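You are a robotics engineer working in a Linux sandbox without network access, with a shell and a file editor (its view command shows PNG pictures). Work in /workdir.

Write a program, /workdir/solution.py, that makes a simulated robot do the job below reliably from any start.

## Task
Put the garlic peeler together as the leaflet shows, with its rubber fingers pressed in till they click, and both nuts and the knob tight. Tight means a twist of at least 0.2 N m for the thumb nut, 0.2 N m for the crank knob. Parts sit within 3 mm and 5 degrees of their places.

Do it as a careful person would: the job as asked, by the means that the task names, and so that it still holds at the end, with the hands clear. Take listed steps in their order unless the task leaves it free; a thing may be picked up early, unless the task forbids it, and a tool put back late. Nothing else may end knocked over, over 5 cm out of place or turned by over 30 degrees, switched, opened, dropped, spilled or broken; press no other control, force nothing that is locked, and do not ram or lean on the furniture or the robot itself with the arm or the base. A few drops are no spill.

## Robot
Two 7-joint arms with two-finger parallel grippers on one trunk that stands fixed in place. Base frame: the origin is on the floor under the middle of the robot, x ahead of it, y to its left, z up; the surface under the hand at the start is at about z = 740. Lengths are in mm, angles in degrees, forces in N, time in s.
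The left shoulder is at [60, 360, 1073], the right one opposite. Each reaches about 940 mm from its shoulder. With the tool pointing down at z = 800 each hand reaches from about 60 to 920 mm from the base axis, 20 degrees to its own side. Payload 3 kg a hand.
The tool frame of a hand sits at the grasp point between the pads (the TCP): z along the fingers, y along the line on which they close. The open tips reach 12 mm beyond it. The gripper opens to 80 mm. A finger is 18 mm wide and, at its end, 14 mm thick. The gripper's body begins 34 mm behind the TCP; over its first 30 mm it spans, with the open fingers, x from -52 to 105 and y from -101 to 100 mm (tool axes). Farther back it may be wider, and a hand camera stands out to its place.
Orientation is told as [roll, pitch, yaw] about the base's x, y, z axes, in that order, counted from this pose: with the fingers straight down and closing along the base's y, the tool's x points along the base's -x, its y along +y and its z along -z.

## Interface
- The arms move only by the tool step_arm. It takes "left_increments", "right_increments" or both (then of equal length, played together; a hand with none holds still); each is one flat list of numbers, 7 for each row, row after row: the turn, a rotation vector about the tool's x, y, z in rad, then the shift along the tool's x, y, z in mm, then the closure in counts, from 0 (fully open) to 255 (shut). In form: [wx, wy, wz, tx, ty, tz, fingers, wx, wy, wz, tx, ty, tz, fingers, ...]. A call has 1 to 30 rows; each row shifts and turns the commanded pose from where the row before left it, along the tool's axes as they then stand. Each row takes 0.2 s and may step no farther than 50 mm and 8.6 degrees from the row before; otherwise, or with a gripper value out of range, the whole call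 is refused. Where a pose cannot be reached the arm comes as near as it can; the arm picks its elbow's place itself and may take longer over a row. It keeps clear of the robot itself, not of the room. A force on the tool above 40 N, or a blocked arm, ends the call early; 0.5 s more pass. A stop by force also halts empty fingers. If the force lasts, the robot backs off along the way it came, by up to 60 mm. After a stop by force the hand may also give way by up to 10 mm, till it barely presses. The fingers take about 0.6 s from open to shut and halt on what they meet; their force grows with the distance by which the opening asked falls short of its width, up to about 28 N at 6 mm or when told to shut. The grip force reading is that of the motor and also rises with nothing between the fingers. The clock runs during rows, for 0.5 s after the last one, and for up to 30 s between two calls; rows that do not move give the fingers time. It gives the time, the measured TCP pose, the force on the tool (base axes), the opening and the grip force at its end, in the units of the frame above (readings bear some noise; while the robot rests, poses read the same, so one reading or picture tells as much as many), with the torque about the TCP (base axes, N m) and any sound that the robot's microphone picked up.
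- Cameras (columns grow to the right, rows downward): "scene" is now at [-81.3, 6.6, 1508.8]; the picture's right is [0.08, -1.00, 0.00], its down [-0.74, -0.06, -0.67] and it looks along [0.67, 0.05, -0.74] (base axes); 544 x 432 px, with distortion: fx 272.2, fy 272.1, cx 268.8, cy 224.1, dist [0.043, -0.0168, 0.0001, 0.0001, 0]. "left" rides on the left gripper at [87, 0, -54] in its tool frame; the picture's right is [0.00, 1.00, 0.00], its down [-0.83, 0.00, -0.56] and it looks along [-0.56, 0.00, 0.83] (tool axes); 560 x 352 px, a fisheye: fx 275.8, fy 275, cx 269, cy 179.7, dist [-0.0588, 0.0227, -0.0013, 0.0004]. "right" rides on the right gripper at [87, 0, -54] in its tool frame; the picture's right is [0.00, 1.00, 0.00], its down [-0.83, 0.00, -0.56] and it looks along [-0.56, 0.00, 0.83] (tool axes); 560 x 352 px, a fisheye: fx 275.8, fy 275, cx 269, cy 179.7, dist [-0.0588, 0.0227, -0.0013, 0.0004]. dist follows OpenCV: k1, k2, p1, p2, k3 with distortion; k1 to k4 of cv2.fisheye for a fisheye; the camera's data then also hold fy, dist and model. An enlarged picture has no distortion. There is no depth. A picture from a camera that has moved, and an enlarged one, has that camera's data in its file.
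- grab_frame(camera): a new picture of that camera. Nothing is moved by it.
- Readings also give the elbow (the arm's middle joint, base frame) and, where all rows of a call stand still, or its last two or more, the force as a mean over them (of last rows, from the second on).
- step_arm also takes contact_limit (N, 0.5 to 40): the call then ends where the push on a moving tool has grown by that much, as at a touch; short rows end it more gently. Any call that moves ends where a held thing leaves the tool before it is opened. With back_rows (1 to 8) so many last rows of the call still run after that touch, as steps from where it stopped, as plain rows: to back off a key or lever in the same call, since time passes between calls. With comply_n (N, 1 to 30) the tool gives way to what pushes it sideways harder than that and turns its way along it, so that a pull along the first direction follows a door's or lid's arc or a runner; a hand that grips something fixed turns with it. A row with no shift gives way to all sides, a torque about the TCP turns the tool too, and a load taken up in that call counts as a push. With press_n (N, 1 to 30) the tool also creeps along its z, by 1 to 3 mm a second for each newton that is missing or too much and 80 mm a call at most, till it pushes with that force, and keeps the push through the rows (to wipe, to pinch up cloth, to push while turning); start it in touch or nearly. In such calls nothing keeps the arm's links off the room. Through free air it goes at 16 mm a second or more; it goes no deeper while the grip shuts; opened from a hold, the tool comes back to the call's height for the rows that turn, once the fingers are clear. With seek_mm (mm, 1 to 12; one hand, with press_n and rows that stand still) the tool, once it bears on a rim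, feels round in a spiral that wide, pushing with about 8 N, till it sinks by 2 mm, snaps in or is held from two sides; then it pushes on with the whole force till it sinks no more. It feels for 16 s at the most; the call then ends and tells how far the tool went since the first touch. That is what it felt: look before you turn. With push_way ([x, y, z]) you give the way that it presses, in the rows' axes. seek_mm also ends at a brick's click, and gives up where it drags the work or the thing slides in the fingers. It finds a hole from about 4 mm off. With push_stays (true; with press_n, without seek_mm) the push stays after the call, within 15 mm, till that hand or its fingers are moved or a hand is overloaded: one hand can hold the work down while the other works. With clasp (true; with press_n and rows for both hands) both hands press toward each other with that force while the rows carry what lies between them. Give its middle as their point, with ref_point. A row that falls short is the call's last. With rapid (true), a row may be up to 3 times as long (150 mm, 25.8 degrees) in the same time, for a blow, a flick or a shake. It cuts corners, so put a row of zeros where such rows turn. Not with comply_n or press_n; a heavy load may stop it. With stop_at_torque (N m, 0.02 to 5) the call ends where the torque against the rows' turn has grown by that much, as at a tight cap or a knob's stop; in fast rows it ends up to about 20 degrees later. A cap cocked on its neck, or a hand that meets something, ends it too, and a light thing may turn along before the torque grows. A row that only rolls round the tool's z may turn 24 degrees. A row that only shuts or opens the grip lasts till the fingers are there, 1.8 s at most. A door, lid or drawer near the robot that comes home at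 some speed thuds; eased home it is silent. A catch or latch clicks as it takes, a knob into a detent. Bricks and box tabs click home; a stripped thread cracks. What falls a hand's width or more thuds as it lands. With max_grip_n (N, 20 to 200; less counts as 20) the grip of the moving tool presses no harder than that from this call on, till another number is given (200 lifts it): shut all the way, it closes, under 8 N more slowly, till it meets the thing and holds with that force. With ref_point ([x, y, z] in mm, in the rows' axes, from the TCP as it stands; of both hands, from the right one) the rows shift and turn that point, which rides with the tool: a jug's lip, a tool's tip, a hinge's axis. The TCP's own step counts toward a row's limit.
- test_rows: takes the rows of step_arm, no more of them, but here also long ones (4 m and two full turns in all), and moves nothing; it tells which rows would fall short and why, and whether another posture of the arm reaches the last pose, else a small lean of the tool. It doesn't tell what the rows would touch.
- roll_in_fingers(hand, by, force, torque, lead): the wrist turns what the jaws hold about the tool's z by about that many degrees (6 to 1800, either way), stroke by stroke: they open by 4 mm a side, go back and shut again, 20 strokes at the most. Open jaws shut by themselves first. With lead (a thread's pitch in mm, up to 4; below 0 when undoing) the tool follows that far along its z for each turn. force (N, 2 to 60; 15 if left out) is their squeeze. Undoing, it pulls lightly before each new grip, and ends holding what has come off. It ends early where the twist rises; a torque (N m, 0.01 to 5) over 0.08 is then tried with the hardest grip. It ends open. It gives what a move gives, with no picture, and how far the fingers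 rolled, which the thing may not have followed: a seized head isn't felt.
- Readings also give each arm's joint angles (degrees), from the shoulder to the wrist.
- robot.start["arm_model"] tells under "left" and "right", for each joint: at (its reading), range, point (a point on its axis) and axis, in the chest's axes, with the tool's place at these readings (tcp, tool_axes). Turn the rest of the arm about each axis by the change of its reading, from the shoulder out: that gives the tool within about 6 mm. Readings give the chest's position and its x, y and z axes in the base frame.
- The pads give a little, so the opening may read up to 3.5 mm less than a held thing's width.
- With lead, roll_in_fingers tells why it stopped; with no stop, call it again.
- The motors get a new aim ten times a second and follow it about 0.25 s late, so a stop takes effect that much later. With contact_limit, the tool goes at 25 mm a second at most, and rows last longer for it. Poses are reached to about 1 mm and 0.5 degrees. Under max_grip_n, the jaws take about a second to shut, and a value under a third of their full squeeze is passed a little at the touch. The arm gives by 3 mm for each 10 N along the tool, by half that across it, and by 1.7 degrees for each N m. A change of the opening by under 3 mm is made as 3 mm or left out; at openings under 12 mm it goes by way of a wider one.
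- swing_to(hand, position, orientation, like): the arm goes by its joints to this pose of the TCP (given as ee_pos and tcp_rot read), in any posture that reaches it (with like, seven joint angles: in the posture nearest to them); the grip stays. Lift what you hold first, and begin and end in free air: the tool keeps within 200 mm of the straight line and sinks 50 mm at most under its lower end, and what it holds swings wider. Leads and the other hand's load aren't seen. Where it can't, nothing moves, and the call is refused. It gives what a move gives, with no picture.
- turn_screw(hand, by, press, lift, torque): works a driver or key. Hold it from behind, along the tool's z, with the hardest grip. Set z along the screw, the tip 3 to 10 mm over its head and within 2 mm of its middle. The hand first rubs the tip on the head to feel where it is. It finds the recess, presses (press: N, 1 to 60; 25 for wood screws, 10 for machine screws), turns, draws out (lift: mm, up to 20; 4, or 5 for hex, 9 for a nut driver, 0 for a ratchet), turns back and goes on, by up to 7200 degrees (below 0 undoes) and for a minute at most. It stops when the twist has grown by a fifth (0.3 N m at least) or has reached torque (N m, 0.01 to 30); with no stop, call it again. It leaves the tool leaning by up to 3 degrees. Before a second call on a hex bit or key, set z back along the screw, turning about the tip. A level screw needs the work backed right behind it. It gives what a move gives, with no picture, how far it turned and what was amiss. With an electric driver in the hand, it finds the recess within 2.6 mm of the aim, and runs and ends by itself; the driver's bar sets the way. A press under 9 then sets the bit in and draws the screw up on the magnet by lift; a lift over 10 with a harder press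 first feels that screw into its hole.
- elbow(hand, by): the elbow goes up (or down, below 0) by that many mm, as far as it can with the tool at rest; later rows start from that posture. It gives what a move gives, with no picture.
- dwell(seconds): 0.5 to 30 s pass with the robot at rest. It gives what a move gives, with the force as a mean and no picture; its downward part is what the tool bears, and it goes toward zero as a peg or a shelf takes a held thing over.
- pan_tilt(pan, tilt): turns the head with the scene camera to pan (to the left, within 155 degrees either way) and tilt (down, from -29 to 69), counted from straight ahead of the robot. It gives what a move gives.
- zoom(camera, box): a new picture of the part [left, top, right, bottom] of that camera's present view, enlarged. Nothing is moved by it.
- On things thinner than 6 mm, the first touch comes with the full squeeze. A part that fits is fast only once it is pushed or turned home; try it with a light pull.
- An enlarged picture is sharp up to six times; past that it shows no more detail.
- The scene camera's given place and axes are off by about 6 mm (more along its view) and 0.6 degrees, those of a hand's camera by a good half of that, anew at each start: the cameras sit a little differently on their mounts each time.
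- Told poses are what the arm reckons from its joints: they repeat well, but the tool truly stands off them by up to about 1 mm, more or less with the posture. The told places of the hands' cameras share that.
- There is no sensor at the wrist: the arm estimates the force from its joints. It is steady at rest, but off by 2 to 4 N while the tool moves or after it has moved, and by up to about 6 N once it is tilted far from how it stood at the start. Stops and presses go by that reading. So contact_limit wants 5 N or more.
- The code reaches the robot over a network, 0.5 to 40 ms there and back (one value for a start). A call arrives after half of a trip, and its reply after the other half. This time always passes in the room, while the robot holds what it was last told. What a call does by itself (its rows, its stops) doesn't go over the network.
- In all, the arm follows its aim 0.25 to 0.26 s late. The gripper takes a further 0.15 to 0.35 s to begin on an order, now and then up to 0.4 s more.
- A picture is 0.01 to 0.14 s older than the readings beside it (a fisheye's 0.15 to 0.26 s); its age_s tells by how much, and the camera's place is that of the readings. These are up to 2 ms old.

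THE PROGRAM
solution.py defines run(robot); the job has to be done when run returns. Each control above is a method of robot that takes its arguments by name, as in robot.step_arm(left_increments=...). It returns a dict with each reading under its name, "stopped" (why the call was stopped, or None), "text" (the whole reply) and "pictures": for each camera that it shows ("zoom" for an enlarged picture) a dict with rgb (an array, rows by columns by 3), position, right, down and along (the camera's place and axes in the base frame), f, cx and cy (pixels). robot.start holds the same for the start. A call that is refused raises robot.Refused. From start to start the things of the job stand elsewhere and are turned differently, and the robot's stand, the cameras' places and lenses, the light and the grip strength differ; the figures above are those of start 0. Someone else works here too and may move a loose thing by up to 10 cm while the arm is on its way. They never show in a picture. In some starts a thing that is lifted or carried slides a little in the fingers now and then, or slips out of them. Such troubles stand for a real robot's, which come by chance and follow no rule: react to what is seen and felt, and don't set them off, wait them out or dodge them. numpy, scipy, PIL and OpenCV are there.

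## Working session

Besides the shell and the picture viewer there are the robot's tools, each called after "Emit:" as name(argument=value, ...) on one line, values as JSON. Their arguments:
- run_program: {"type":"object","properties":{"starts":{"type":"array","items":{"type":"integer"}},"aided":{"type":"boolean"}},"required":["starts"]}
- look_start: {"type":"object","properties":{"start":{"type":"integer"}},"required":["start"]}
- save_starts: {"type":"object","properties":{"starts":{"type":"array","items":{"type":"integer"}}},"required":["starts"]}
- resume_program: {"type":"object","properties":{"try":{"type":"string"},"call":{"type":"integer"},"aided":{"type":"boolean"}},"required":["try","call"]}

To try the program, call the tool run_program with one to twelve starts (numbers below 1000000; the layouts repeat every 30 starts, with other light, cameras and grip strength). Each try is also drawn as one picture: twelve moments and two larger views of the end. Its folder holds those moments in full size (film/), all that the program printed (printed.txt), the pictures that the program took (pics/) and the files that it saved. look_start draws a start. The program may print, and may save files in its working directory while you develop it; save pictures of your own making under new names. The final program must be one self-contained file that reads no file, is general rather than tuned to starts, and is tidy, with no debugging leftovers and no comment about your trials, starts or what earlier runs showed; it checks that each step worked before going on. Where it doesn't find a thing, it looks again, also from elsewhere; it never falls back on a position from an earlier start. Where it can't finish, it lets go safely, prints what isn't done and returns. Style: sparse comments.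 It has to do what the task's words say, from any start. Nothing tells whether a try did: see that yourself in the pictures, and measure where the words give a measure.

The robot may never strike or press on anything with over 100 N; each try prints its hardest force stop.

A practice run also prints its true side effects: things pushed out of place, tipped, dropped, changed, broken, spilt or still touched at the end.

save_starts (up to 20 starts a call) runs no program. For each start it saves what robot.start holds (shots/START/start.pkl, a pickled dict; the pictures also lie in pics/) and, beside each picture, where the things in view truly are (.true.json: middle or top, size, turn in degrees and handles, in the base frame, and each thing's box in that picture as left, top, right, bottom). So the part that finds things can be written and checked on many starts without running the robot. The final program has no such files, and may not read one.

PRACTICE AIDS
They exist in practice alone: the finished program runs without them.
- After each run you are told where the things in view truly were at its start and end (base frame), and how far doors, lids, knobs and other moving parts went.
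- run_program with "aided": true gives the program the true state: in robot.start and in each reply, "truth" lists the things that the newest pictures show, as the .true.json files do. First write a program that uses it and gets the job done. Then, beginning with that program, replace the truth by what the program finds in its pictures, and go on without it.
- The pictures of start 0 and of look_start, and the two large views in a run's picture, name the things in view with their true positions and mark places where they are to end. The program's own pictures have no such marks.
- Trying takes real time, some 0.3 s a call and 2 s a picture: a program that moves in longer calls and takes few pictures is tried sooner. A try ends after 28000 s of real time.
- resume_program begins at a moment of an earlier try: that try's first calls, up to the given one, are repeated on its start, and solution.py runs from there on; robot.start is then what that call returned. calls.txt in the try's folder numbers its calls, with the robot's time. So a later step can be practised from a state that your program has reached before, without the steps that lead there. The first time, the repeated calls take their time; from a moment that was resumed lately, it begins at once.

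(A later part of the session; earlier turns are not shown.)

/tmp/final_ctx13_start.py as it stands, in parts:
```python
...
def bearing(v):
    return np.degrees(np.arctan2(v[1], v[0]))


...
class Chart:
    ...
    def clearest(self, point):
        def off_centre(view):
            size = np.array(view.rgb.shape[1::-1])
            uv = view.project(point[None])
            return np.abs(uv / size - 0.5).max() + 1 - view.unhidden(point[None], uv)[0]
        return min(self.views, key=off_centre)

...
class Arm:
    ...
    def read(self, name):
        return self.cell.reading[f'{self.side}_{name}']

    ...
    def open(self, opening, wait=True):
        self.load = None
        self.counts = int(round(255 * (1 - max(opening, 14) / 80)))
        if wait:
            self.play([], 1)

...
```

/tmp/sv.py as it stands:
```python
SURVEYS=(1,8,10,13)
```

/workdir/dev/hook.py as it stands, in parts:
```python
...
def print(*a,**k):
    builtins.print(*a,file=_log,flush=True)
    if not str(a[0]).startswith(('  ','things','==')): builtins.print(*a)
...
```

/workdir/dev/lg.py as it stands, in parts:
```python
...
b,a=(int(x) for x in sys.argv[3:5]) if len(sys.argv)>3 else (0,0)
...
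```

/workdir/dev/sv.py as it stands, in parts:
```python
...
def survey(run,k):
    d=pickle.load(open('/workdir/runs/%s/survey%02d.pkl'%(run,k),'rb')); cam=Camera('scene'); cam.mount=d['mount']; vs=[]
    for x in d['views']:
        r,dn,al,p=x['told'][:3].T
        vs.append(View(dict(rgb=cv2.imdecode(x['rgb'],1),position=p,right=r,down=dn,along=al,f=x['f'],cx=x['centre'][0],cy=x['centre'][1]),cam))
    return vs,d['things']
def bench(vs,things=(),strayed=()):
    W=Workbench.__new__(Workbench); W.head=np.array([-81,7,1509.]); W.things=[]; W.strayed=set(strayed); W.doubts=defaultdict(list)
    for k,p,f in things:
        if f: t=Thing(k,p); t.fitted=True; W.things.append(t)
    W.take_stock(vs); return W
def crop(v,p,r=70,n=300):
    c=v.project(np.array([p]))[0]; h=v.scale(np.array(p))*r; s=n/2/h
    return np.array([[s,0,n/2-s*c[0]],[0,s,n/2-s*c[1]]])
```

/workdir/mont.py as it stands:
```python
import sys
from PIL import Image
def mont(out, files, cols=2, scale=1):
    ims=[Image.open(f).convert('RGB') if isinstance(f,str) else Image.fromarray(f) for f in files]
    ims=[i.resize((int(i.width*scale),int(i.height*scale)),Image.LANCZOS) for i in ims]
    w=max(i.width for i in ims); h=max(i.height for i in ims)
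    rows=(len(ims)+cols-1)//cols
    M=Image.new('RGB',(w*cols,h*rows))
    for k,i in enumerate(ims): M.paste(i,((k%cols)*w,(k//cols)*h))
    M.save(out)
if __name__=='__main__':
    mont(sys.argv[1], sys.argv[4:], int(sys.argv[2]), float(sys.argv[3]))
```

```bash
cd /workdir; cat src/d_arm.py; python dev/mk.py final; cp solution.py /tmp/final_ctx13_start.py; wc solution.py
```

```text
# ---------------------------------------------------------------- moving

def facing(yaw, pitch=0.0, roll=0.0):
    return turn('z', yaw) @ turn('y', pitch) @ turn('x', roll) @ np.diag([-1.0, 1.0, -1.0, 1.0])


def crust(low, high, step):
    axes = [np.linspace(a, b, int((b - a) / step) + 2) for a, b in zip(low, high)]
    grid = np.stack(np.meshgrid(*axes), -1).reshape(-1, 3)
    return grid[((grid == low) | (grid == high)).any(1)]


PALM = np.vstack([crust((-22, -101, -64), (22, 101, -34), 7), crust((-32, -101, -100), (32, 101, -64), 9),
                  crust((-53, -19, -88), (-22, 19, -42), 7), crust((22, -24, -90), (105, 24, -34), 7),
                  crust((-50, -95, -160), (50, 95, -100), 14), crust((-60, -60, -300), (60, 60, -160), 25)])
PALM_IN_VIEW = oblong(200, 100, 50) + (0, 137, 0)
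AT_EASE = [-35, -32, -23, 143, -12, 67, -20]
JAW = np.vstack([crust((-9, 0, -8), (9, 14, 12), 4), crust((-10.5, 0, -34), (10.5, 24, -12), 5)])
BETWEEN_JAWS = crust((-9, -40, -8), (9, 40, 12), 10)


def jaws(opening):
    return [(JAW + (0, opening / 2, 0)) * (1, side, 1) for side in (1, -1)]


class Cell:
    """The robot and what is known of the table before it."""

    def __init__(self, robot):
        self.robot = robot
        self.reading = robot.start
        self.things = []
        self.strayed = set()
        self.doubts = defaultdict(list)
        self.snapped = False
        self.luck = np.random.default_rng(0)
        self.scene = Camera('scene')
        self.head = np.array(robot.start['pictures']['scene']['position'])
        self.arms = [Arm(self, 'left'), Arm(self, 'right')]

    def call(self, control, **arguments):
        self.reading = getattr(self.robot, control)(**arguments)
        self.snapped |= 'snap' in self.reading['text'].partition('heard:')[2]
        return self.reading

    def zoom(self, camera, low, high):
        reply = self.robot.zoom(camera=camera.name, box=[float(v) for v in (*low, *high)])
        return reply['pictures']['zoom']

    def all(self, kind):
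        return [thing for thing in self.things if thing.kind == kind]

    def gap(self, points, ignore=()):
        """The distance from the points to the nearest thing, up to 30."""
        gap = 30.0
        low, high = points.min(0), points.max(0)
        for thing in self.things:
            first, last = thing.bounds + [[-max(gap, 0)], [max(gap, 0)]]
            if thing not in ignore and (low < last).all() and (high > first).all():
                near = points[((points > first) & (points < last)).all(1)]
                gap = min(gap, thing.distance(near).min()) if len(near) else gap
        return gap

    def clearance(self, tool, opening, ignore=()):
        palm, tips = apply(tool, PALM), apply(tool, np.vstack(jaws(opening)))
        if tips[:, 2].min() < TABLE - 1:
            return -1.0
        return min(self.gap(palm, ignore) - 2, palm[:, 2].min() - TABLE, self.gap(tips, ignore))


class Arm:
    def __init__(self, cell, side):
        self.cell, self.side = cell, side
        self.sign = 1 if side == 'left' else -1
        start = cell.robot.start
        model = start['arm_model'][side]
        self.lens = start['pictures'][side]
        self.camera = Camera(side)
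        self.eyes = [inv(self.pose) @ camera_pose(self.lens)]
        self.zero, self.limits, self.axes = (np.array(model[k], float) for k in ('at', 'range', 'axis'))
        self.pivots = np.array(model['point']) + start['chest position']
        self.home = self.aim = self.pose
        self.counts = 0
        self.load = self.hold = None
        self.girth = 0.0
        self.parked = False
        self.shunned = []

    def read(self, name):
        return self.cell.reading[f'{self.side}_{name}']

    @property
    def pose(self):
        roll, pitch, yaw = self.read('tcp_rot')
        return shift(*self.read('ee_pos')) @ facing(yaw, pitch, roll)

    @property
    def width(self):
        return self.read('grip_width')

    @property
    def other(self):
        return self.cell.arms[self.side == 'left']

    @property
    def eye(self):
        return np.mean(self.eyes, 0)

    def coordinates(self, T):
        """Radius and azimuth from the shoulder, height, tilt, and the wrist's twist from mid-range."""
        x, y, _ = T[:3, 3] - self.pivots[0]
        axis = np.cross(T[:3, 2], UP)
        tilt = axis / max(norm(axis), 1e-9) * (180 - lean(T))
        azimuth = bearing((x, y))
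        twist = wrap(bearing(-(spin(-tilt) @ T)[:3, 0]) - azimuth + 45 * self.sign)
        return np.array([np.hypot(x, y), azimuth, T[2, 3], tilt[0], tilt[1], twist])

    def from_coordinates(self, c):
        x, y, _ = self.pivots[0] + turn('z', c[1])[:3, 0] * c[0]
        return shift(x, y, c[2]) @ spin([c[3], c[4], 0]) @ facing(c[5] + c[1] - 45 * self.sign)

    def chain(self, q):
        """The tool's pose, the joints' axes and points on them."""
        links = np.array([spin(vector) for vector in self.axes * (q - self.zero)[:, None]])
        links[:, :3, 3] = self.pivots - np.einsum('kij,kj->ki', links[:, :3, :3], self.pivots)
        for k in range(1, 7):
            links[k] = links[k - 1] @ links[k]
        axes, pivots = np.einsum('kij,nkj->nki', links[:, :3, :3], np.array([self.axes, self.pivots]))
        return links[6] @ self.home, axes, pivots + links[:, :3, 3]

    def strain(self, goal):
        """How near its limits the arm is in a pose: 0 at ease, infinite out of reach."""
        radius, azimuth, _, _, _, twist = self.coordinates(goal)
        across = max(0, -self.sign * azimuth - 57) / 10
        if abs(twist) > 155 or across > 1 or norm(apply(goal, (0, 0, -207)) - self.pivots[0]) > 815:
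            return np.inf
        failures = sum(norm(T[:3, 3] - goal[:3, 3]) < gap and angle_between(T, goal) < angle
                       for T, gap, angle in self.shunned)
        strain = 0.2 * (twist / 150) ** 2 + across ** 2 + 1.5 * failures
        q = np.array([-self.sign * azimuth, (radius - 520) / 6, 0, 200 - radius / 6, 0, 55, self.sign * twist - 45])
        weights = np.array([1, 1, 0.1, 1, 1, 1, 1])
        for _ in range(16):
            T, axes, pivots = self.chain(q)
            error = np.concatenate([goal[:3, 3] - T[:3, 3], 200 * rotation_vector(goal @ inv(T))])
            if norm(error) < 1:
                room = np.abs(self.limits.T - q).min(0) - (0, 0, 0, 30, 0, 0, 0) * np.array(q[3] < 90)
                return strain + np.sum(np.square(np.maximum(0, 1 - room / 35)))
            J = np.vstack([np.cross(axes, T[:3, 3] - pivots).T, 200 * axes.T])
            step = np.degrees(weights * (J.T @ np.linalg.solve(J * weights @ J.T + 30 * np.eye(6), error)))
            q = np.clip(q + step / max(1, np.abs(step).max() / 25), self.limits[:, 0] + 5, self.limits[:, 1] - 5)
        return np.inf

    def play(self, poses, rest=0, **options):
        """Runs through the poses; tells whether it got to the end."""
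        self.parked = False
        poses = list(poses)
        poses += [poses[-1] if poses else self.aim] * rest
        for k in range(0, len(poses), 30):
            rows = []
            for T in poses[k:k + 30]:
                step, self.aim = inv(self.aim) @ T, T
                rows += [*rotation_vector(step), *step[:3, 3], self.counts]
            reply = self.cell.call('step_arm', **{self.side + '_increments': [float(v) for v in rows]}, **options)
            if reply['stopped']:
                self.aim = self.pose
            self.check_load()
            if reply['stopped']:
                return False
        return True

    def check_load(self):
        if self.load:
            self.load.pose = self.pose @ self.hold
            if self.width < 0.3 * self.girth - 1.5 or 'left the tool' in (self.cell.reading['stopped'] or ''):
                thing, self.load = self.load, None
                self.shut()
                if self.width < 2:
                    raise Lost(thing, 'slipped out of the fingers')
                self.load = thing
                raise Lost(thing, 'has turned in the fingers')

    def arc(self, start, goal, stride):
        a, b = self.coordinates(start), self.coordinates(goal)
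        d = b - a
        length = np.hypot(norm(d[[0, 2]]), np.radians(d[1]) * max(a[0], b[0]))
        count = int(max(length / stride, np.hypot(norm(d[3:5]), d[1] + d[5]) / 7.5)) + 1
        return [self.from_coordinates(a + d * (k + 1) / count) for k in range(count)]

    def slide(self, way, stride=20.0, rest=2, **options):
        count = int(norm(way) / stride) + 1
        return self.play([shift(*np.multiply(way, (k + 1) / count)) @ self.aim for k in range(count)], rest, **options)

    def glide(self, goal, stride=20.0, rest=3, **options):
        self.aim = self.pose
        return self.play(self.arc(self.aim, goal, stride), rest, **options)

    def withdraw(self, distance):
        self.slide(-self.pose[:3, 2] * 30, 8, 0)
        self.slide(-self.pose[:3, 2] * (distance - 30), 40, 0)

    def press(self, force):
        if self.slide((0, 0, -6 - 0.9 * force), 1.5, contact_limit=force):
            self.slide(self.pose[:3, 3] - self.aim[:3, 3])

    def seek(self, force):
        self.play([], 3, press_n=force, seek_mm=3, push_way=[float(v) for v in -self.pose[2, :3]])
        self.aim = self.pose

    def stir(self, middle, size):
        """Moves the load in a ring about a pose, then turns it to and fro there."""
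        moves = [shift(*point) for point in ring(size, 0)[::2]]
        moves += [turn('z', size * k / 4) for k in (0, 1, 2, 3, 3, 2, 1, 0, -1, -2, -3, -3, -2, -1, 0)]
        self.play([middle @ move @ inv(self.hold) for move in moves], 1)

    def sink(self, height):
        self.slide((0, 0, height - self.load.place[2]), 1.5, contact_limit=9)

    def twist(self):
        """Gives what lies between the jaws a quarter turn with the whole grip; tells whether the torque ended it."""
        counts = self.counts
        self.shut()
        free = self.play([self.aim @ turn('z', a) for a in range(5, 91, 5)], 2, stop_at_torque=0.55)
        self.counts = counts
        self.play([], 1)
        return not free

    def trim(self, goal, point=(0, 0, 0)):
        """Works off what the joints' friction leaves of the way to the goal."""
        for limit in (0.35, 0.5, 0.7):
            error = apply(goal, point) - apply(self.pose, point)
            if norm(error[:2]) < limit and abs(error[2]) < 1.2:
                return
            self.slide(error * 0.8)

    def room(self, tool):
        """The gap round the hand and its load; empty jaws count as a block, as they may shut on the way."""
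        if self.load:
            opening, points = self.width, apply(tool @ self.hold, self.load.cloud)
        else:
            opening = max(self.width, 80 * (1 - self.counts / 255))
            points = apply(tool, BETWEEN_JAWS * (1, opening / 80, 1))
        return min(self.cell.clearance(tool, opening, [self.load]), self.cell.gap(points, [self.load]),
                   points[:, 2].min() - TABLE)

    def travel(self, goal):
        """Goes to the goal by the lowest way that is clear."""
        if abs(self.read('joint angles')[2]) > 35:
            self.cell.call('elbow', hand=self.side, by=400)
        start = self.aim = self.pose
        routes, detours = [[goal]], []
        for height in np.arange(min(start[2, 3], goal[2, 3]) + 10, 1130, 25):
            a, b = (shift(z=max(0, height - T[2, 3])) @ T for T in (start, goal))
            routes.append([a, b, goal])
            detours.append([a, shift(x=-100) @ a, shift(x=-100) @ b, b, goal])
        for route in routes[:12] + detours[4:]:
            legs = list(zip([start] + route, route))
            checked = legs if len(legs) == 1 else legs[1:-1]
            need = min(22 if self.load else 14, 0.7 * self.room(checked[0][0]), 0.7 * self.room(checked[-1][1]))
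            if (need > 6 or len(legs) == 1) and all(self.room(T) > max(need, 3)
                                                    for a, b in checked for T in self.arc(a, b, 20)):
                break
        else:
            raise Trouble(f'the {self.side} arm has no clear way')
        path = []
        for a, b in legs:
            if norm(a - b) > 0.01:
                path += self.arc(a, b, 36 if self.load else 46) + [b]
        if self.load and len(path) > 2:
            path[-2:] = self.arc(path[-3], goal, 12)
        free = self.play(path, 3)
        for _ in range(3):
            if norm(self.pose[:3, 3] - goal[:3, 3]) < 3 and angle_between(self.pose, goal) < 1.5:
                return
            free = free and self.glide(goal)
        self.shunned.append((goal, 60, 25))
        raise Trouble(f'the {self.side} arm ' + ('falls short' if free else 'was stopped on its way'))

    def park(self):
        if self.parked:
            return
        position, yaw = [250, 700 * self.sign, 1100], 30 * self.sign
        try:
            self.travel(shift(*position) @ facing(yaw))
        except Trouble:
            self.glide(shift(z=max(0, 1020 - self.pose[2, 3])) @ self.pose)
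            if self.pose[2, 3] < 960:
                raise
            self.cell.call('swing_to', hand=self.side, position=position, orientation=[0, 0, yaw], like=AT_EASE)
            self.aim = self.pose
        self.parked = True

    def open(self, opening, wait=True):
        self.load = None
        self.counts = int(round(255 * (1 - max(opening, 14) / 80)))
        if wait:
            self.play([], 1)

    def shut(self):
        self.counts = 255
        self.play([], 1)
        self.play([], 2)
        self.girth = self.width

    def view(self, picture, tool, subject):
        blind = [apply(tool, jaw) for jaw in jaws(self.width)] + [apply(tool @ self.eye, PALM_IN_VIEW)]
        if self.load and self.load is not subject:
            blind += [apply(tool @ self.hold, solid) for solid in self.load.solids]
        if not self.other.parked:
            blind += [apply(self.other.pose, jaw) for jaw in jaws(self.other.width)]
        screens = [apply(thing.pose, solid) for thing in self.cell.things for solid in thing.solids
                   if thing not in (subject, self.load) and thing.kind != 'leaflet' and subject is not self.load]
        return View(picture, self.camera, blind, screens)

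    def preview(self, tool, subject):
        right, down, along, position = (tool @ self.eye)[:3].T
        picture = dict(rgb=np.zeros((70, 130, 3)), position=position, right=right, down=down, along=along,
                       f=44.0, cx=65.0, cy=35.0)
        return self.view(picture, tool, subject)

    def look(self, points, margin, subject):
        """An enlarged picture of the points."""
        lens = self.lens
        v = apply(inv(self.pose @ self.eye), points)
        r = np.maximum(norm(v[:, :2], axis=1), 1e-6)
        theta = np.minimum(np.arctan2(r, v[:, 2]), 1.3)
        bent = theta * np.polyval([*lens['dist'][::-1], 1], theta ** 2)
        uv = (lens['cx'], lens['cy']) + lens['f'] * v[:, :2] * (bent / r)[:, None]
        size = np.array(lens['rgb'].shape[1::-1])
        uv = np.clip(uv, (50, 0), size - (50, 0))
        half = max(47, np.ptp(uv, axis=0).max() / 2 + margin * lens['f'] / norm(v, axis=1).mean())
        half = np.minimum(half, size / 2 - (50, 0))
        middle = np.clip((uv.min(0) + uv.max(0)) / 2, half, size - half)
        picture = self.cell.zoom(self.camera, middle - half, middle + half)
        self.eyes.append(inv(self.pose) @ camera_pose(picture))
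        tool = camera_pose(picture) @ inv(self.eye)
        return self.view(picture, tool, subject), tool
 1970 11510 91425 solution.py
```

```bash
cd /workdir; cat src/c_survey.py; grep -n "rails" src/a_shapes.py; cat dev/lg.py; tail -30 runs/042_start95/printed.txt | cut -c1-200
```

```text
# ---------------------------------------------------------------- finding things on the table

TABLE_TOP = (3.0, 3.0, 0.3, 0.01, 0.01, 10.0)
# colours, the height at which they show, and the patch they make: half length, half width, radius, bore
PATCHES = {
    'base': (('red',), 8, 115, 70, 0, 0),
    'bar': (('red',), 17, 113, 23, 0, 0),
    'block': (('wood',), 12, 90, 45, 0, 0),
    'rotor': (('white',), 8, 0, 0, 62, 0),
    'pan': (('grey',), 22, 0, 0, 77, 0),
    'drum': (('blue',), 70, 0, 0, 70, 63),
    'finger': (('orange',), 7, 12, 0, 7.5, 0),
    'knob': (('yellow',), 10, 0, 0, 15, 0),
    'bush': (('brass', 'yellow'), 11, 0, 0, 15, 0),
    'nut': (('black',), 8, 0, 0, 14, 0),
    'crank': (('wood',), 30, 0, 0, 12, 0),
    'shaft': (('grey', 'white'), 7, 33, 0, 7, 0),
    'rails': (('wood',), 3, 50, 0, 6, 0),
}


def tones(image):
    """Logarithmic brightness, redness and blueness."""
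    r, g, b = np.moveaxis(np.log(image + 4), -1, 0)
    return np.stack([g, r - g, b - g], -1)


def table_tone(views):
    seen = np.vstack([tones(view.image[::6, ::6]).reshape(-1, 3) for view in views])
    green = -seen[:, 1] - seen[:, 2]
    green[(seen[:, 1] > 0) | (seen[:, 2] > 0.06)] = -1
    return np.median(seen[green >= min(0.2, np.percentile(green, 90))], 0)


def colour_masks(image, table):
    light, red, blue = np.moveaxis(tones(image) - table, -1, 0)
    plain = (red > 0.11) & (red < 0.33) & (blue > -0.08) & (blue < 0.3)
    golden = (red > 0.15) & (red < 0.56) & (blue < -0.55)
    return {
        'table': (np.abs(red) < 0.1) & (np.abs(blue) < 0.1) & (light > -0.55),
        'white': plain & (light > 0.12),
        'grey': plain & (light <= 0.12) & (light > -0.72),
        'black': (light <= -0.72) & (red > 0.05) & (red < 0.33) & (blue > -0.05),
        'red': (red > 0.8) & (blue > -0.2),
        'orange': (red > 0.63) & (blue < -0.3),
        'wood': (red > 0.36) & (red <= 0.63) & (blue < -0.14) & (blue > -0.45),
        'yellow': golden & (light > -0.15),
        'brass': golden & (light <= 0.05),
        'blue': (red < -0.2) & (blue > 0.35),
    }


class Chart:
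    """The colours of several views, laid out on the table as seen from above."""
    STEP, FAR, LEFT, SIZE = 2.0, 1060.0, 800.0, (800, 470)

    def __init__(self, views):
        self.views = views
        self.fallen = set()
        tone = table_tone(views)
        self.masks = [colour_masks(view.image, tone) for view in views]
        for view, masks in zip(views, self.masks):
            for cover in view.blind:
                self.blank(masks, cover[0], masks, 12)
        self.places = self.points(np.stack(np.meshgrid(*map(np.arange, self.SIZE)), -1), 0)
        self.unlikely = 0.0
        bare = (self.level(['table'], 0) > 0.5).astype(np.uint8)
        wide = cv2.findNonZero(cv2.morphologyEx(bare, cv2.MORPH_OPEN, np.ones((21, 21))))
        self.table = np.zeros(self.SIZE[::-1], np.uint8)
        if wide is not None:
            cv2.fillConvexPoly(self.table, cv2.convexHull(wide), 1)

    @staticmethod
    def blank(masks, hull, colours, margin):
        area = np.zeros(masks['table'].shape, np.uint8)
        corners = hull.round().clip(-3000, 3000).astype(np.int32)
        cv2.fillConvexPoly(area, corners, 1)
        cv2.polylines(area, [corners], True, 1, int(2 * margin + 1))
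        for colour in colours:
            masks[colour] &= area == 0

    def points(self, cells, height):
        cells = np.asarray(cells, float)
        return np.stack(np.broadcast_arrays(self.FAR - self.STEP * cells[..., 1],
                                            self.LEFT - self.STEP * cells[..., 0], TABLE + height), -1)

    def on_table(self, points):
        cells = ((self.FAR, self.LEFT) - points[:, :2]) / self.STEP
        return self.table[tuple(cells.clip(0, np.subtract(self.table.shape, 1)).astype(int).T)].all()

    def level(self, colours, height):
        origin, across, down = self.points([(0, 0), (1, 0), (0, 1)], height)
        out = np.zeros(self.SIZE[::-1], np.float32)
        for view, masks in zip(self.views, self.masks):
            K = np.array([[view.f, 0, view.centre[0]], [0, view.f, view.centre[1]], [0, 0, 1]])
            H = K @ view.pose[:3, :3].T @ np.column_stack([across - origin, down - origin, origin - view.pose[:3, 3]])
            mask = cv2.blur(np.any([masks[c] for c in colours], 0).astype(np.float32), (3, 3))
            out = np.maximum(out, cv2.warpPerspective(mask, H, self.SIZE, flags=cv2.WARP_INVERSE_MAP | 1))
        return out

    def erase(self, thing, spare=()):
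        margin = 14 if thing.kind == 'leaflet' else 3
        for view, masks in zip(self.views, self.masks):
            for solid in thing.solids if thing.kind in ('base', 'leaflet', 'rails') else [thing.cloud]:
                hull, _, near, _ = view.cover(apply(thing.pose, solid))
                if near > 20 and view.shows(hull):
                    self.blank(masks, hull, set(masks) - set(spare), margin * view.scale(thing.place))

    def leaflet(self):
        """The leaflet stands on the long near edge of the biggest white patch at the back."""
        white = cv2.morphologyEx(self.level(['white', 'grey'], 1), cv2.MORPH_OPEN, np.ones((2, 2)))
        white = cv2.morphologyEx(white * cv2.dilate(self.level(['white'], 1), np.ones((9, 9))), cv2.MORPH_CLOSE,
                                 np.ones((5, 5)))
        white = cv2.morphologyEx(white, cv2.MORPH_OPEN, np.ones((13, 13)))
        patches = cv2.findContours((white > 0.5).astype(np.uint8), cv2.RETR_EXTERNAL, cv2.CHAIN_APPROX_SIMPLE)[0]
        for patch in sorted(patches, key=cv2.contourArea, reverse=True):
            corners = self.points(cv2.approxPolyDP(cv2.convexHull(patch), 4, True)[:, 0], 0)
            edges = [(a, b) for a, b in sides(corners) if abs(b[1] - a[1]) > 200]
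            if edges and corners[:, 0].min() > 500:
                a, b = min(edges, key=lambda edge: edge[0][0] + edge[1][0])
                return Thing('leaflet', flat(*(a + b) / 2, wrap(bearing(b - a) + 90, 180)) @ turn('y', 28))
        return None

    def peak(self, kind, doubts):
        """Where the colours fill the kind's patch best, and how well; places already searched in vain count less."""
        colours, height, hx, hy, r, bore = PATCHES[kind]
        mask = self.level(colours, height)
        doubt = self.unlikely + sum(0.2 * (norm((self.places - point)[..., :2], axis=-1) < 25) for point in doubts)
        half = int((np.hypot(hx, hy) + r + 12) / self.STEP)
        x, y = -self.STEP * np.mgrid[-half:half + 1, -half:half + 1]
        best = (0.0, np.zeros(3), 0.0)
        for yaw in np.arange(0, 180 if hx else 1, 6):
            c, s = np.cos(np.radians(yaw)), np.sin(np.radians(yaw))
            d = corner_distance(np.abs(c * x + s * y) - hx, np.abs(c * y - s * x) - hy) - r
            d = np.maximum(d, bore - np.hypot(x, y)) if bore else d
            patch, band = d <= 0, (d > 3) & (d < 10)
            kernel = patch / patch.sum() - (1.4 if kind == 'shaft' else 0.7) * band / band.sum()
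            score = cv2.filter2D(mask, -1, kernel, borderType=0)
            _, top, _, cell = cv2.minMaxLoc((score - doubt) * cv2.erode(self.table, np.ones((7, 7))))
            best = max(best, (top, self.points(cell, 0), yaw), key=lambda b: b[0])
        return best

    def clearest(self, point):
        def off_centre(view):
            size = np.array(view.rgb.shape[1::-1])
            uv = view.project(point[None])
            return np.abs(uv / size - 0.5).max() + 1 - view.unhidden(point[None], uv)[0]
        return min(self.views, key=off_centre)

    def find(self, kind, things, doubts):
        """The best likeness of this kind that is not yet accounted for."""
        fill, (x, y, _), yaw = self.peak(kind, doubts)
        if fill < (0.2 if kind == 'finger' or kind in self.fallen else 0.4):
            return None
        shape, fits = SHAPES[kind], []
        sweep = {60: 30, 360: 180}.get(shape.period, 7) if PATCHES[kind][2] == 0 else 7
        on_rails = kind == 'bar' and all(norm(t.place[:2] - (x, y)) < 20 for t in things if t.kind == 'rails')
        if kind == 'bar' and not on_rails:
            x, y = (x, y) + 0.015 * np.subtract((x, y), self.views[0].pose[:2, 3])
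        for a in (0, 180) if kind in ('finger', 'shaft', 'block') else (0,):
            T = resting(kind, x, y, yaw + a) @ shift(-HANDLE * (kind == 'crank'), 0, 12 * on_rails)
            view = self.clearest(np.array([x, y, TABLE + 10]))
            fits.append(locate(view, shape, T, 9, sweep, TABLE_TOP, shift(x, y, TABLE)))
        thing = Thing(kind, T if kind in self.fallen and best_of(fits)[1] < 0.6 else best_of(fits)[0])
        self.fallen.discard(kind)
        self.account(thing)
        return thing

    def account(self, thing):
        """Takes a known thing out of the search, but for parts that may lie on it."""
        spare = ['orange', 'yellow', 'brass'] + ['black'] * (thing.kind in ('base', 'rotor', 'drum', 'bar', 'block'))
        if thing.kind == 'leaflet':
            self.unlikely = 0.3 * (apply(inv(thing.pose), self.places)[..., 0] > 0)
        else:
            spare += [PATCHES[kind][0][0] for kind in self.fallen if (kind, thing.kind) != ('bar', 'base')]
        for part in [thing] + belongings(thing):
            self.erase(part, spare if thing.radius > 50 else [])


def belongings(thing):
    """What stands with a thing as it is laid out."""
    if thing.kind == 'block':
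        return [Thing('shaft', thing.pose @ flat(SHAFT_HOLE, 0, 5.3))]
    if thing.kind == 'bar' and not thing.fitted:
        return [Thing('rails', thing.pose @ shift(z=-12))]
    return []
189:    'rails': Shape([], [oblong(5, 22, 12) + (x, 0, 0) for x in (-55, 55)], 180),
219:    'rails': [box(5, 28, 0, 18, x) for x in (-56, 56)] + [box(56, 5, 0, 8)],
import sys,glob,re
# lg.py RUN_startS [pattern before after]
d=sorted(glob.glob('/workdir/runs/%s'%sys.argv[1]))[0]; L=open(d+'/log.txt').read().split('\n')
def short(l):
    l=re.sub(r'stopped in row (\d+) \(\w+ hand\): the force on the tool changed by as much.*',r'CONTACT@\1',l)
    l=re.sub(r'stops so far: \d+ the hardest at \d+ N( \| )?','',l)
    l=re.sub(r"'|; the commanded pose.*|push_way.*?\]|calibrate_| lean 0.0",'',l).replace('contact_limit: ','c').replace('share ','')
    return re.sub(' +',' ',l)[:int(sys.argv[5]) if len(sys.argv)>5 else 170]
b,a=(int(x) for x in sys.argv[3:5]) if len(sys.argv)>3 else (0,0)
last=-1
for i,l in enumerate(L):
    if re.search(sys.argv[2],l):
        if (a or b) and i-b>last+1: print('..')
        for k in range(max(i-b,last+1),min(len(L),i+a+1)): print(short(L[k])); last=k
FALL rotor [658. 133. 812.] goal [700. 110. 765.] real 167
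FALL drum [670.  75. 894.] goal [702. 109. 758.] real 537
FALL bar [653. 149. 883.] goal [700. 110. 832.] real 687
Trouble: the rails is out of reach
Trouble: the rails is out of reach
Trouble: the rails is out of reach
Trouble: the rails is out of reach
Trouble: the rails is out of reach
Trouble: the rails is out of reach
step 9 Traceback (most recent call last):
  File "solution.py", line 2088, in run
    _dump(job,LAST); job.persist(_traced(job.tidy_up)); job.free_hands(); print('all done, real %.0f'%(time.time()-_D.t0))
                     ~~~~~~~~~~~^^^^^^^^^^^^^^^^^^^^^^
  File "solution.py", line 2130, in _p2
    raise Trouble('giving up')
<run_path>.Trouble: giving up
```

```bash
cd /workdir; cat dev/hook.py; cat dev/sv.py; cat dev/ex.py; ls runs/042_start95 | head -50
```

```text
# ======== DEV HOOKS
import os, pickle, json, time, traceback
from scipy.spatial.transform import Rotation
np.set_printoptions(suppress=True, linewidth=160, precision=2)
class _D: n=0; k=0; t0=time.time(); job=None; truth=None; keys=0; known={}; sv=0
def _desc(T): return '%s yaw %.1f lean %.1f'%(T[:3,3].round(1),bearing(T[:,2] if 60<lean(T)<120 else T[:,0]),lean(T))
def _name(shape): return next((k for k,s in SHAPES.items() if s is shape),'?')
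def _truth(tr):
    for t in (tr if isinstance(tr,list) else tr.get('things',[])):
        p=np.array(t.get('centre') or t.get('top') or (0,0,0),float); n=t.get('name'); old=_D.known.setdefault(n,[])
        held=[a.load for a in _D.job.arms if a.load] if _D.job else []
        if not any(norm(p-q)<3 for q in old) and not any(norm(h.place-p)<70 for h in held):
            if _D.n>12: print('  TRUTH',{k:v for k,v in t.items() if k not in('box','handles','size')})
            old.append(p)
class _Robot:
    def __init__(s,r): s.r=r; s.start=r.start; s.Refused=r.Refused; _D.truth=r.start.get('truth')
    def __getattr__(s,name):
        def f(**a):
            out=getattr(s.r,name)(**a); _D.n+=1
            if out.get('truth'): _truth(out['truth'])
            if name=='roll_in_fingers' and not _D.keys: _D.keys=1; print('  keys',[k for k in out if 'left' not in k and 'right' not in k])
            if name in('zoom','grab_frame'): return out
            h=a.get('hand') or ('left' if 'left_increments' in a else 'right')
            extra=[l for l in out['text'].split('\n') if not l.startswith(('t:','left','right','chest','head pan','stops so far'))]
            opts={k:v for k,v in a.items() if 'increments' not in k}
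            if VERBOSE or extra or out['stopped'] or (opts and name!='pan_tilt'):
                if 'stop_at_torque' in a: extra.append('M%s'%out[h+'_moment'])
                e=(np.array(out[h+'_ee_pos'])-_D.job.arms[h=='right'].aim[:3,3]).round(1).tolist() if _D.job else ''
                print(('  #%d t%.0f %s %s %s p%s e%s F%s w%.1f %s %s'%(_D.n,out['t'],name.replace('step_arm',''),h[0],opts or '',out[h+'_ee_pos'],e,np.round(out[h+'_force']).astype(int).tolist(),out[h+'_grip_width'],np.round(out[h+'_joint angles']).astype(int).tolist() if VERBOSE and len(a.get(h+'_increments',''))>70 and not opts or name in('elbow','swing_to','roll_in_fingers') else '',' | '.join(extra))).replace(', ',' '))
            return out
        return f
def _save(view,shape,T,T0,label):
    im=np.clip(view.rgb*1.3,0,255).astype(np.uint8)
    for u in view.outline(shape,T,200)[1]: cv2.circle(im,(int(u[0]*8),int(u[1]*8)),8,(0,255,255),-1,cv2.LINE_AA,3)
    cv2.putText(im,label,(4,16),0,.55,(255,255,255),2); cv2.putText(im,label,(4,16),0,.55,(0,0,0),1)
    os.makedirs('o',exist_ok=True); cv2.imwrite('o/%03d.jpg'%_D.k,im[...,::-1])
_locate=locate
def locate(view,shape,T,span,sweep,slack,frame=None):
    U,share=_locate(view,shape,T,span,sweep,slack,frame)
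    if view.camera.name!='scene':
        _D.k+=1; F=shift(*apply(T,shape.centre)) if frame is None else frame
        d=inv(F)@U@inv(T)@F; who=traceback.extract_stack()[-2].name.strip('<>')
        if who=='genexpr': who='spot'
        _save(view,shape,U,T,'%d %s %s %s %.2f'%(_D.k,view.camera.name,who,_name(shape),share))
        st=dict(view.__dict__); st.pop('image'); st['camera']=(view.camera.name,view.camera.mount); st['rgb']=cv2.imencode('.png',view.rgb)[1]
        pickle.dump((st,_name(shape),T,span,sweep,slack,frame,U),open('o/%03d.pkl'%_D.k,'wb'))
        print('  [%d] %s %s %s share %.2f d%s r%s -> %s'%(_D.k,view.camera.name[0],who,_name(shape),share,d[:3,3].round(1),Rotation.from_matrix(d[:3,:3]).as_rotvec(degrees=True).round(1),_desc(U)))
    return U,share
_refine=refine
def refine(views,shape,T,frame,slack,reach):
    U,share=_refine(views,shape,T,frame,slack,reach)
    if len(views)>1: print('      both %.2f d%s -> %s'%(share,(inv(frame)@U@inv(T)@frame)[:3,3].round(1),_desc(U)))
    return U,share
_calibrate=calibrate
def calibrate(camera,sightings,known=None):
    r=_calibrate(camera,sightings,known); m=camera.mount
    print('  calib',camera.name,'misfit %.2f'%r[0],m[:3,3],Rotation.from_matrix(m[:3,:3]).as_rotvec(degrees=True),_desc(r[1])); return r
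def _dump(job,step):
    th=job.things
    st=dict(step=step,call=_D.n,things=[(t.kind,t.pose.tolist(),t.fitted,[th.index(r) for r in t.riders if r in th]) for t in th],seen=[t.seen for t in th],scene=job.scene.mount.tolist(),
        arms=[(a.camera.mount.tolist(),a.eye.tolist(),a.counts,a.parked,a.home.tolist()) for a in job.arms],table=cv2.convexHull(cv2.findNonZero(job.top.table)).tolist(),
        start={k:job.robot.start[k] for k in('arm_model','chest position')},lens=[{k:np.array(v).tolist() for k,v in a.lens.items() if k!='rgb'} for a in job.arms])
    json.dump(st,open('state%02d.json'%step,'w'))
def _load(robot,st):
    robot.start=dict(robot.start); robot.start.update(st['start'])
    robot.start['pictures']={s:dict(l,rgb=np.zeros((352,560,3),np.uint8)) for s,l in zip(('left','right'),st['lens'])}; robot.start['pictures']['scene']=dict(position=[-81,7,1509])
    job=Assembly(robot); _D.n=st['call']
    job.things=[Thing(k,np.array(p)) for k,p,f,r in st['things']]
    for t,(k,p,f,r) in zip(job.things,st['things']): t.fitted=f; t.riders=[job.things[i] for i in r]
    for t,v in zip(job.things,st.get('seen',[])): t.seen=v
    job.scene.mount=np.array(st['scene'])
    for a,(m,e,c,p,h) in zip(job.arms,st['arms']): a.camera.mount=np.array(m); a.eyes=[np.array(e)]*20; a.counts=c; a.parked=p; a.home=np.array(h)
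    job.top=Chart.__new__(Chart); job.top.table=np.zeros(Chart.SIZE[::-1],np.uint8); cv2.fillConvexPoly(job.top.table,np.array(st['table'],np.int32),1)
    return job
import builtins
_log=open('log.txt','w')
def print(*a,**k):
    builtins.print(*a,file=_log,flush=True)
    if not str(a[0]).startswith(('  ','things','==')): builtins.print(*a)
def _wrap(cls,name,say):
    f=getattr(cls,name)
    def g(self,*a,**k):
        r=f(self,*a,**k); m=say(self,r,*a)
        if m: print('  >',m)
        return r
    setattr(cls,name,g)
def _left(arm,goal): return 'left %s tilt %.1f F%s'%(((arm.pose@arm.hold)[:3,3]-goal[:3,3]).round(1),lean(arm.pose@arm.hold@inv(goal)),arm.read('force'))
_wrap(Workbench,'lower',lambda s,r,arm,goal,c:'lower '+_left(arm,goal))
_wrap(Assembly,'press_home',lambda s,r,arm,goal:'pressed snap %s z %.1f F%s'%(s.snapped,(arm.load.place[2]-goal[2,3]) if arm.load else -99,arm.read('force')))
_wrap(Assembly,'tighten',lambda s,r,*a:'tighten %s'%r)
_wrap(Workbench,'grasp',lambda s,r,arm,th,grip,rise:'grasp %s %s w%.1f/%.1f cost %.1f gap %.1f'%(th.kind,th.origin[:3,3].round(),arm.width,grip.width,grip.cost,s.clearance(th.origin@grip.tool,grip.width+PLAY,[th])))
_wrap(Workbench,'put_down',lambda s,r,arm,goal:'put down at %s'%goal[:3,3].round())
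_wrap(Workbench,'look_around',lambda s,r:'things %s missing %s'%([(t.kind,t.place.round().astype(int).tolist()[:2]) for t in s.things if not t.fitted],s.missing()))
_sv=Workbench.scene_views
def _scene_views(self):
    vs=_sv(self); _D.sv+=1
    pickle.dump(dict(views=[dict(rgb=cv2.imencode('.png',v.rgb)[1],told=v.told,f=v.f,centre=v.centre) for v in vs],mount=self.scene.mount,things=[(t.kind,t.pose,t.fitted) for t in self.things]),open('survey%02d.pkl'%_D.sv,'wb'))
    return vs
Workbench.scene_views=_scene_views
def _traced(f):
    def g(*a):
        try: return f(*a)
        except Exception as e:
            print('  !!',repr(e),' < '.join('%s:%d'%(x.name,x.lineno) for x in traceback.extract_tb(e.__traceback__)[:0:-1])); raise
    return g
def run(robot):
    robot=_Robot(robot)
    try:
        if STATE: job=_D.job=_load(robot,STATE)
        else:
            job=_D.job=Assembly(robot); job.persist(_traced(job.get_bearings))
        for i in range(STATE['step'] if STATE else 0,LAST):
            _dump(job,i); _D.step=i; print('== step',i,STEPS[i],'call',_D.n,'t %.0f'%job.reading['t'],'real %.0f'%(time.time()-_D.t0))
            if i in globals().get('SURVEYS',()): job.scene_views()
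            job.persist(_traced(job.fit),STEPS[i])
        _dump(job,LAST); job.persist(_traced(job.tidy_up)); job.free_hands(); print('all done, real %.0f'%(time.time()-_D.t0))
    except Exception:
        print('step',getattr(_D,'step',-1),traceback.format_exc()[-500:])

_travel=Arm.travel
def _trav(self,goal):
    try: _travel(self,goal)
    except Trouble as e:
        print('  travel failed: goal',self.coordinates(goal).round(),'at',self.coordinates(self.pose).round(),'joints',self.read('joint angles'),'strain %.2f'%self.strain(goal)); raise
Arm.travel=_trav
import sys; _a=sys.argv; sys.argv=['x']; __name__='m'; exec(open('/workdir/dev/ex.py').read()); sys.argv=_a
def survey(run,k):
    d=pickle.load(open('/workdir/runs/%s/survey%02d.pkl'%(run,k),'rb')); cam=Camera('scene'); cam.mount=d['mount']; vs=[]
    for x in d['views']:
        r,dn,al,p=x['told'][:3].T
        vs.append(View(dict(rgb=cv2.imdecode(x['rgb'],1),position=p,right=r,down=dn,along=al,f=x['f'],cx=x['centre'][0],cy=x['centre'][1]),cam))
    return vs,d['things']
def bench(vs,things=(),strayed=()):
    W=Workbench.__new__(Workbench); W.head=np.array([-81,7,1509.]); W.things=[]; W.strayed=set(strayed); W.doubts=defaultdict(list)
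    for k,p,f in things:
        if f: t=Thing(k,p); t.fitted=True; W.things.append(t)
    W.take_stock(vs); return W
def crop(v,p,r=70,n=300):
    c=v.project(np.array([p]))[0]; h=v.scale(np.array(p))*r; s=n/2/h
    return np.array([[s,0,n/2-s*c[0]],[0,s,n/2-s*c[1]]])
import sys,pickle,time,glob,re; sys.path[:0]=['/workdir']
from mont import mont
exec(''.join(open(f).read() for f in sorted(glob.glob('/workdir/src/[a-f]_*.py'))))
np.set_printoptions(suppress=True,linewidth=150,precision=1)
def load(run,k):
    st,name,T,span,sweep,slack,frame,U=pickle.load(open('/workdir/runs/%s/o/%03d.pkl'%(run,k),'rb'))
    v=View.__new__(View); v.__dict__.update(st); v.camera=Camera(st['camera'][0]); v.camera.mount=st['camera'][1]
    v.rgb=cv2.imdecode(st['rgb'],1); v.image=cv2.GaussianBlur(v.rgb.astype(np.float32),(0,0),1.0)
    return v,name,T,span,sweep,slack,frame,U
def draw(v,shape,T,label,crop=True):
    im=np.clip(v.rgb*1.5,0,255).astype(np.uint8).copy()
    for u in v.outline(shape,T,200)[1]: cv2.circle(im,(int(u[0]*8),int(u[1]*8)),7,(0,255,255),-1,cv2.LINE_AA,3)
    if crop:
        c=v.project(apply(T,shape.centre)[None])[0]; h=v.scale(apply(T,shape.centre))*shape.radius*1.35
        im=cv2.warpAffine(im,np.array([[125/h,0,125-125/h*c[0]],[0,125/h,125-125/h*c[1]]]),(250,250))
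    cv2.putText(im,label,(3,14),0,.45,(255,255,255),1); return im
def groups(run):
    L=[re.match(r'  \[(\d+)\] . (\w+) (\w+) share ([\d.]+)',l) for l in open('/workdir/runs/%s/log.txt'%run)]; L=[m.groups() for m in L if m]
    out=[]
    for i,(k,who,kind,sh) in enumerate(L):
        if who=='examine' and L[i-1][1]!='examine':
            j=i
            while j<len(L) and L[j][1]=='examine': j+=1
            out.append((int(L[i-1][0]),kind,max(float(x[3]) for x in L[i:j])))
    return out
if __name__=='__main__':
    ims=[]; W=Workbench.__new__(Workbench); W.head=np.array([-81,7,1509.]); W.things=[]
    for run in sys.argv[2:]:
        for k,kind,old in groups(run):
            if kind not in sys.argv[1].split(','): continue
            v,name,T,*_=load(run,k); th=Thing(kind,T); t=time.time()
            U,share=W.examine(v,th); th.pose=U
            print(run[-7:],k,kind,'old %.2f new %.2f lean %.0f low %.1f  %.1fs'%(old,share,lean(U),th.bounds[0,2]+1,time.time()-t),flush=True)
            if share<float(sys.argv[0] and __import__("os").environ.get("BELOW",2)): ims.append(draw(v,th.shape,U,'%s:%d %.2f l%.0f'%(run[9:],k,share,lean(U))))
    mont('/workdir/v/a.png',ims,6)
calls.txt
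film
film.png
log.txt
o
pics
printed.txt
solution.py
state00.json
state01.json
state02.json
state03.json
state04.json
state05.json
state06.json
state07.json
state08.json
state09.json
state10.json
survey01.pkl
survey02.pkl
survey03.pkl
survey04.pkl
survey05.pkl
survey06.pkl
survey07.pkl
survey08.pkl
survey09.pkl
survey10.pkl
survey11.pkl
survey12.pkl
survey13.pkl
survey14.pkl
survey15.pkl
```

```bash
cd /workdir; cat > /tmp/r1.py <<'EOF'
exec(open('/workdir/dev/sv.py').read())
ims=[]
for run in ('042_start95','042_start105'):
    n=len(glob.glob('/workdir/runs/%s/survey*.pkl'%run))
    for k in (1,n-1,n):
        vs,th=survey(run,k)
        print(run,k,[(a,p[:3,3].round().tolist(),round(bearing(p[:,0]))) for a,p,f in th if a in('rails','bar')])
    vs,th=survey(run,n)
    p=[p for a,p,f in th if a=='rails'][0]
    vs1,th1=survey(run,2)
    p0=[p for a,p,f in th1 if a=='rails'][0]; print('first',p0[:3,3],bearing(p0[:,0]))
    W=bench(vs,th)
    for q in (p0,p):
        v=W.top.clearest(q[:3,3]); ims.append(cv2.warpAffine(v.rgb,crop(v,q[:3,3],150,400),(400,400)))
mont('/workdir/v/a.png',ims,4)
EOF
timeout 200 python /tmp/r1.py; python dev/lg.py 042_start95 'rails' 0 0 | tail -8
```

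```text
042_start95 1 []
042_start95 14 [('rails', [572.0, 158.0, 740.0], 101), ('bar', [700.0, 111.0, 832.0], -96)]
042_start95 15 [('rails', [572.0, 158.0, 740.0], 101), ('bar', [700.0, 111.0, 832.0], -96)]
first [547.  114.3 740. ] 89.67612160664311
042_start105 1 []
042_start105 16 [('rails', [607.0, 120.0, 740.0], 95), ('bar', [708.0, 45.0, 832.0], -79)]
042_start105 17 [('rails', [607.0, 120.0, 740.0], 95), ('bar', [708.0, 45.0, 832.0], -79)]
first [578.8  89.6 740. ] 86.75940322799622
 !! Stuck(the rails is out of reach) required:1569 < take:1415 < tidy_up:1929
Trouble: the rails is out of reach
 !! Stuck(the rails is out of reach) required:1569 < take:1415 < tidy_up:1929
Trouble: the rails is out of reach
 !! Stuck(the rails is out of reach) required:1569 < take:1415 < tidy_up:1929
Trouble: the rails is out of reach
 !! Stuck(the rails is out of reach) required:1569 < take:1415 < tidy_up:1929
Trouble: the rails is out of reach
```

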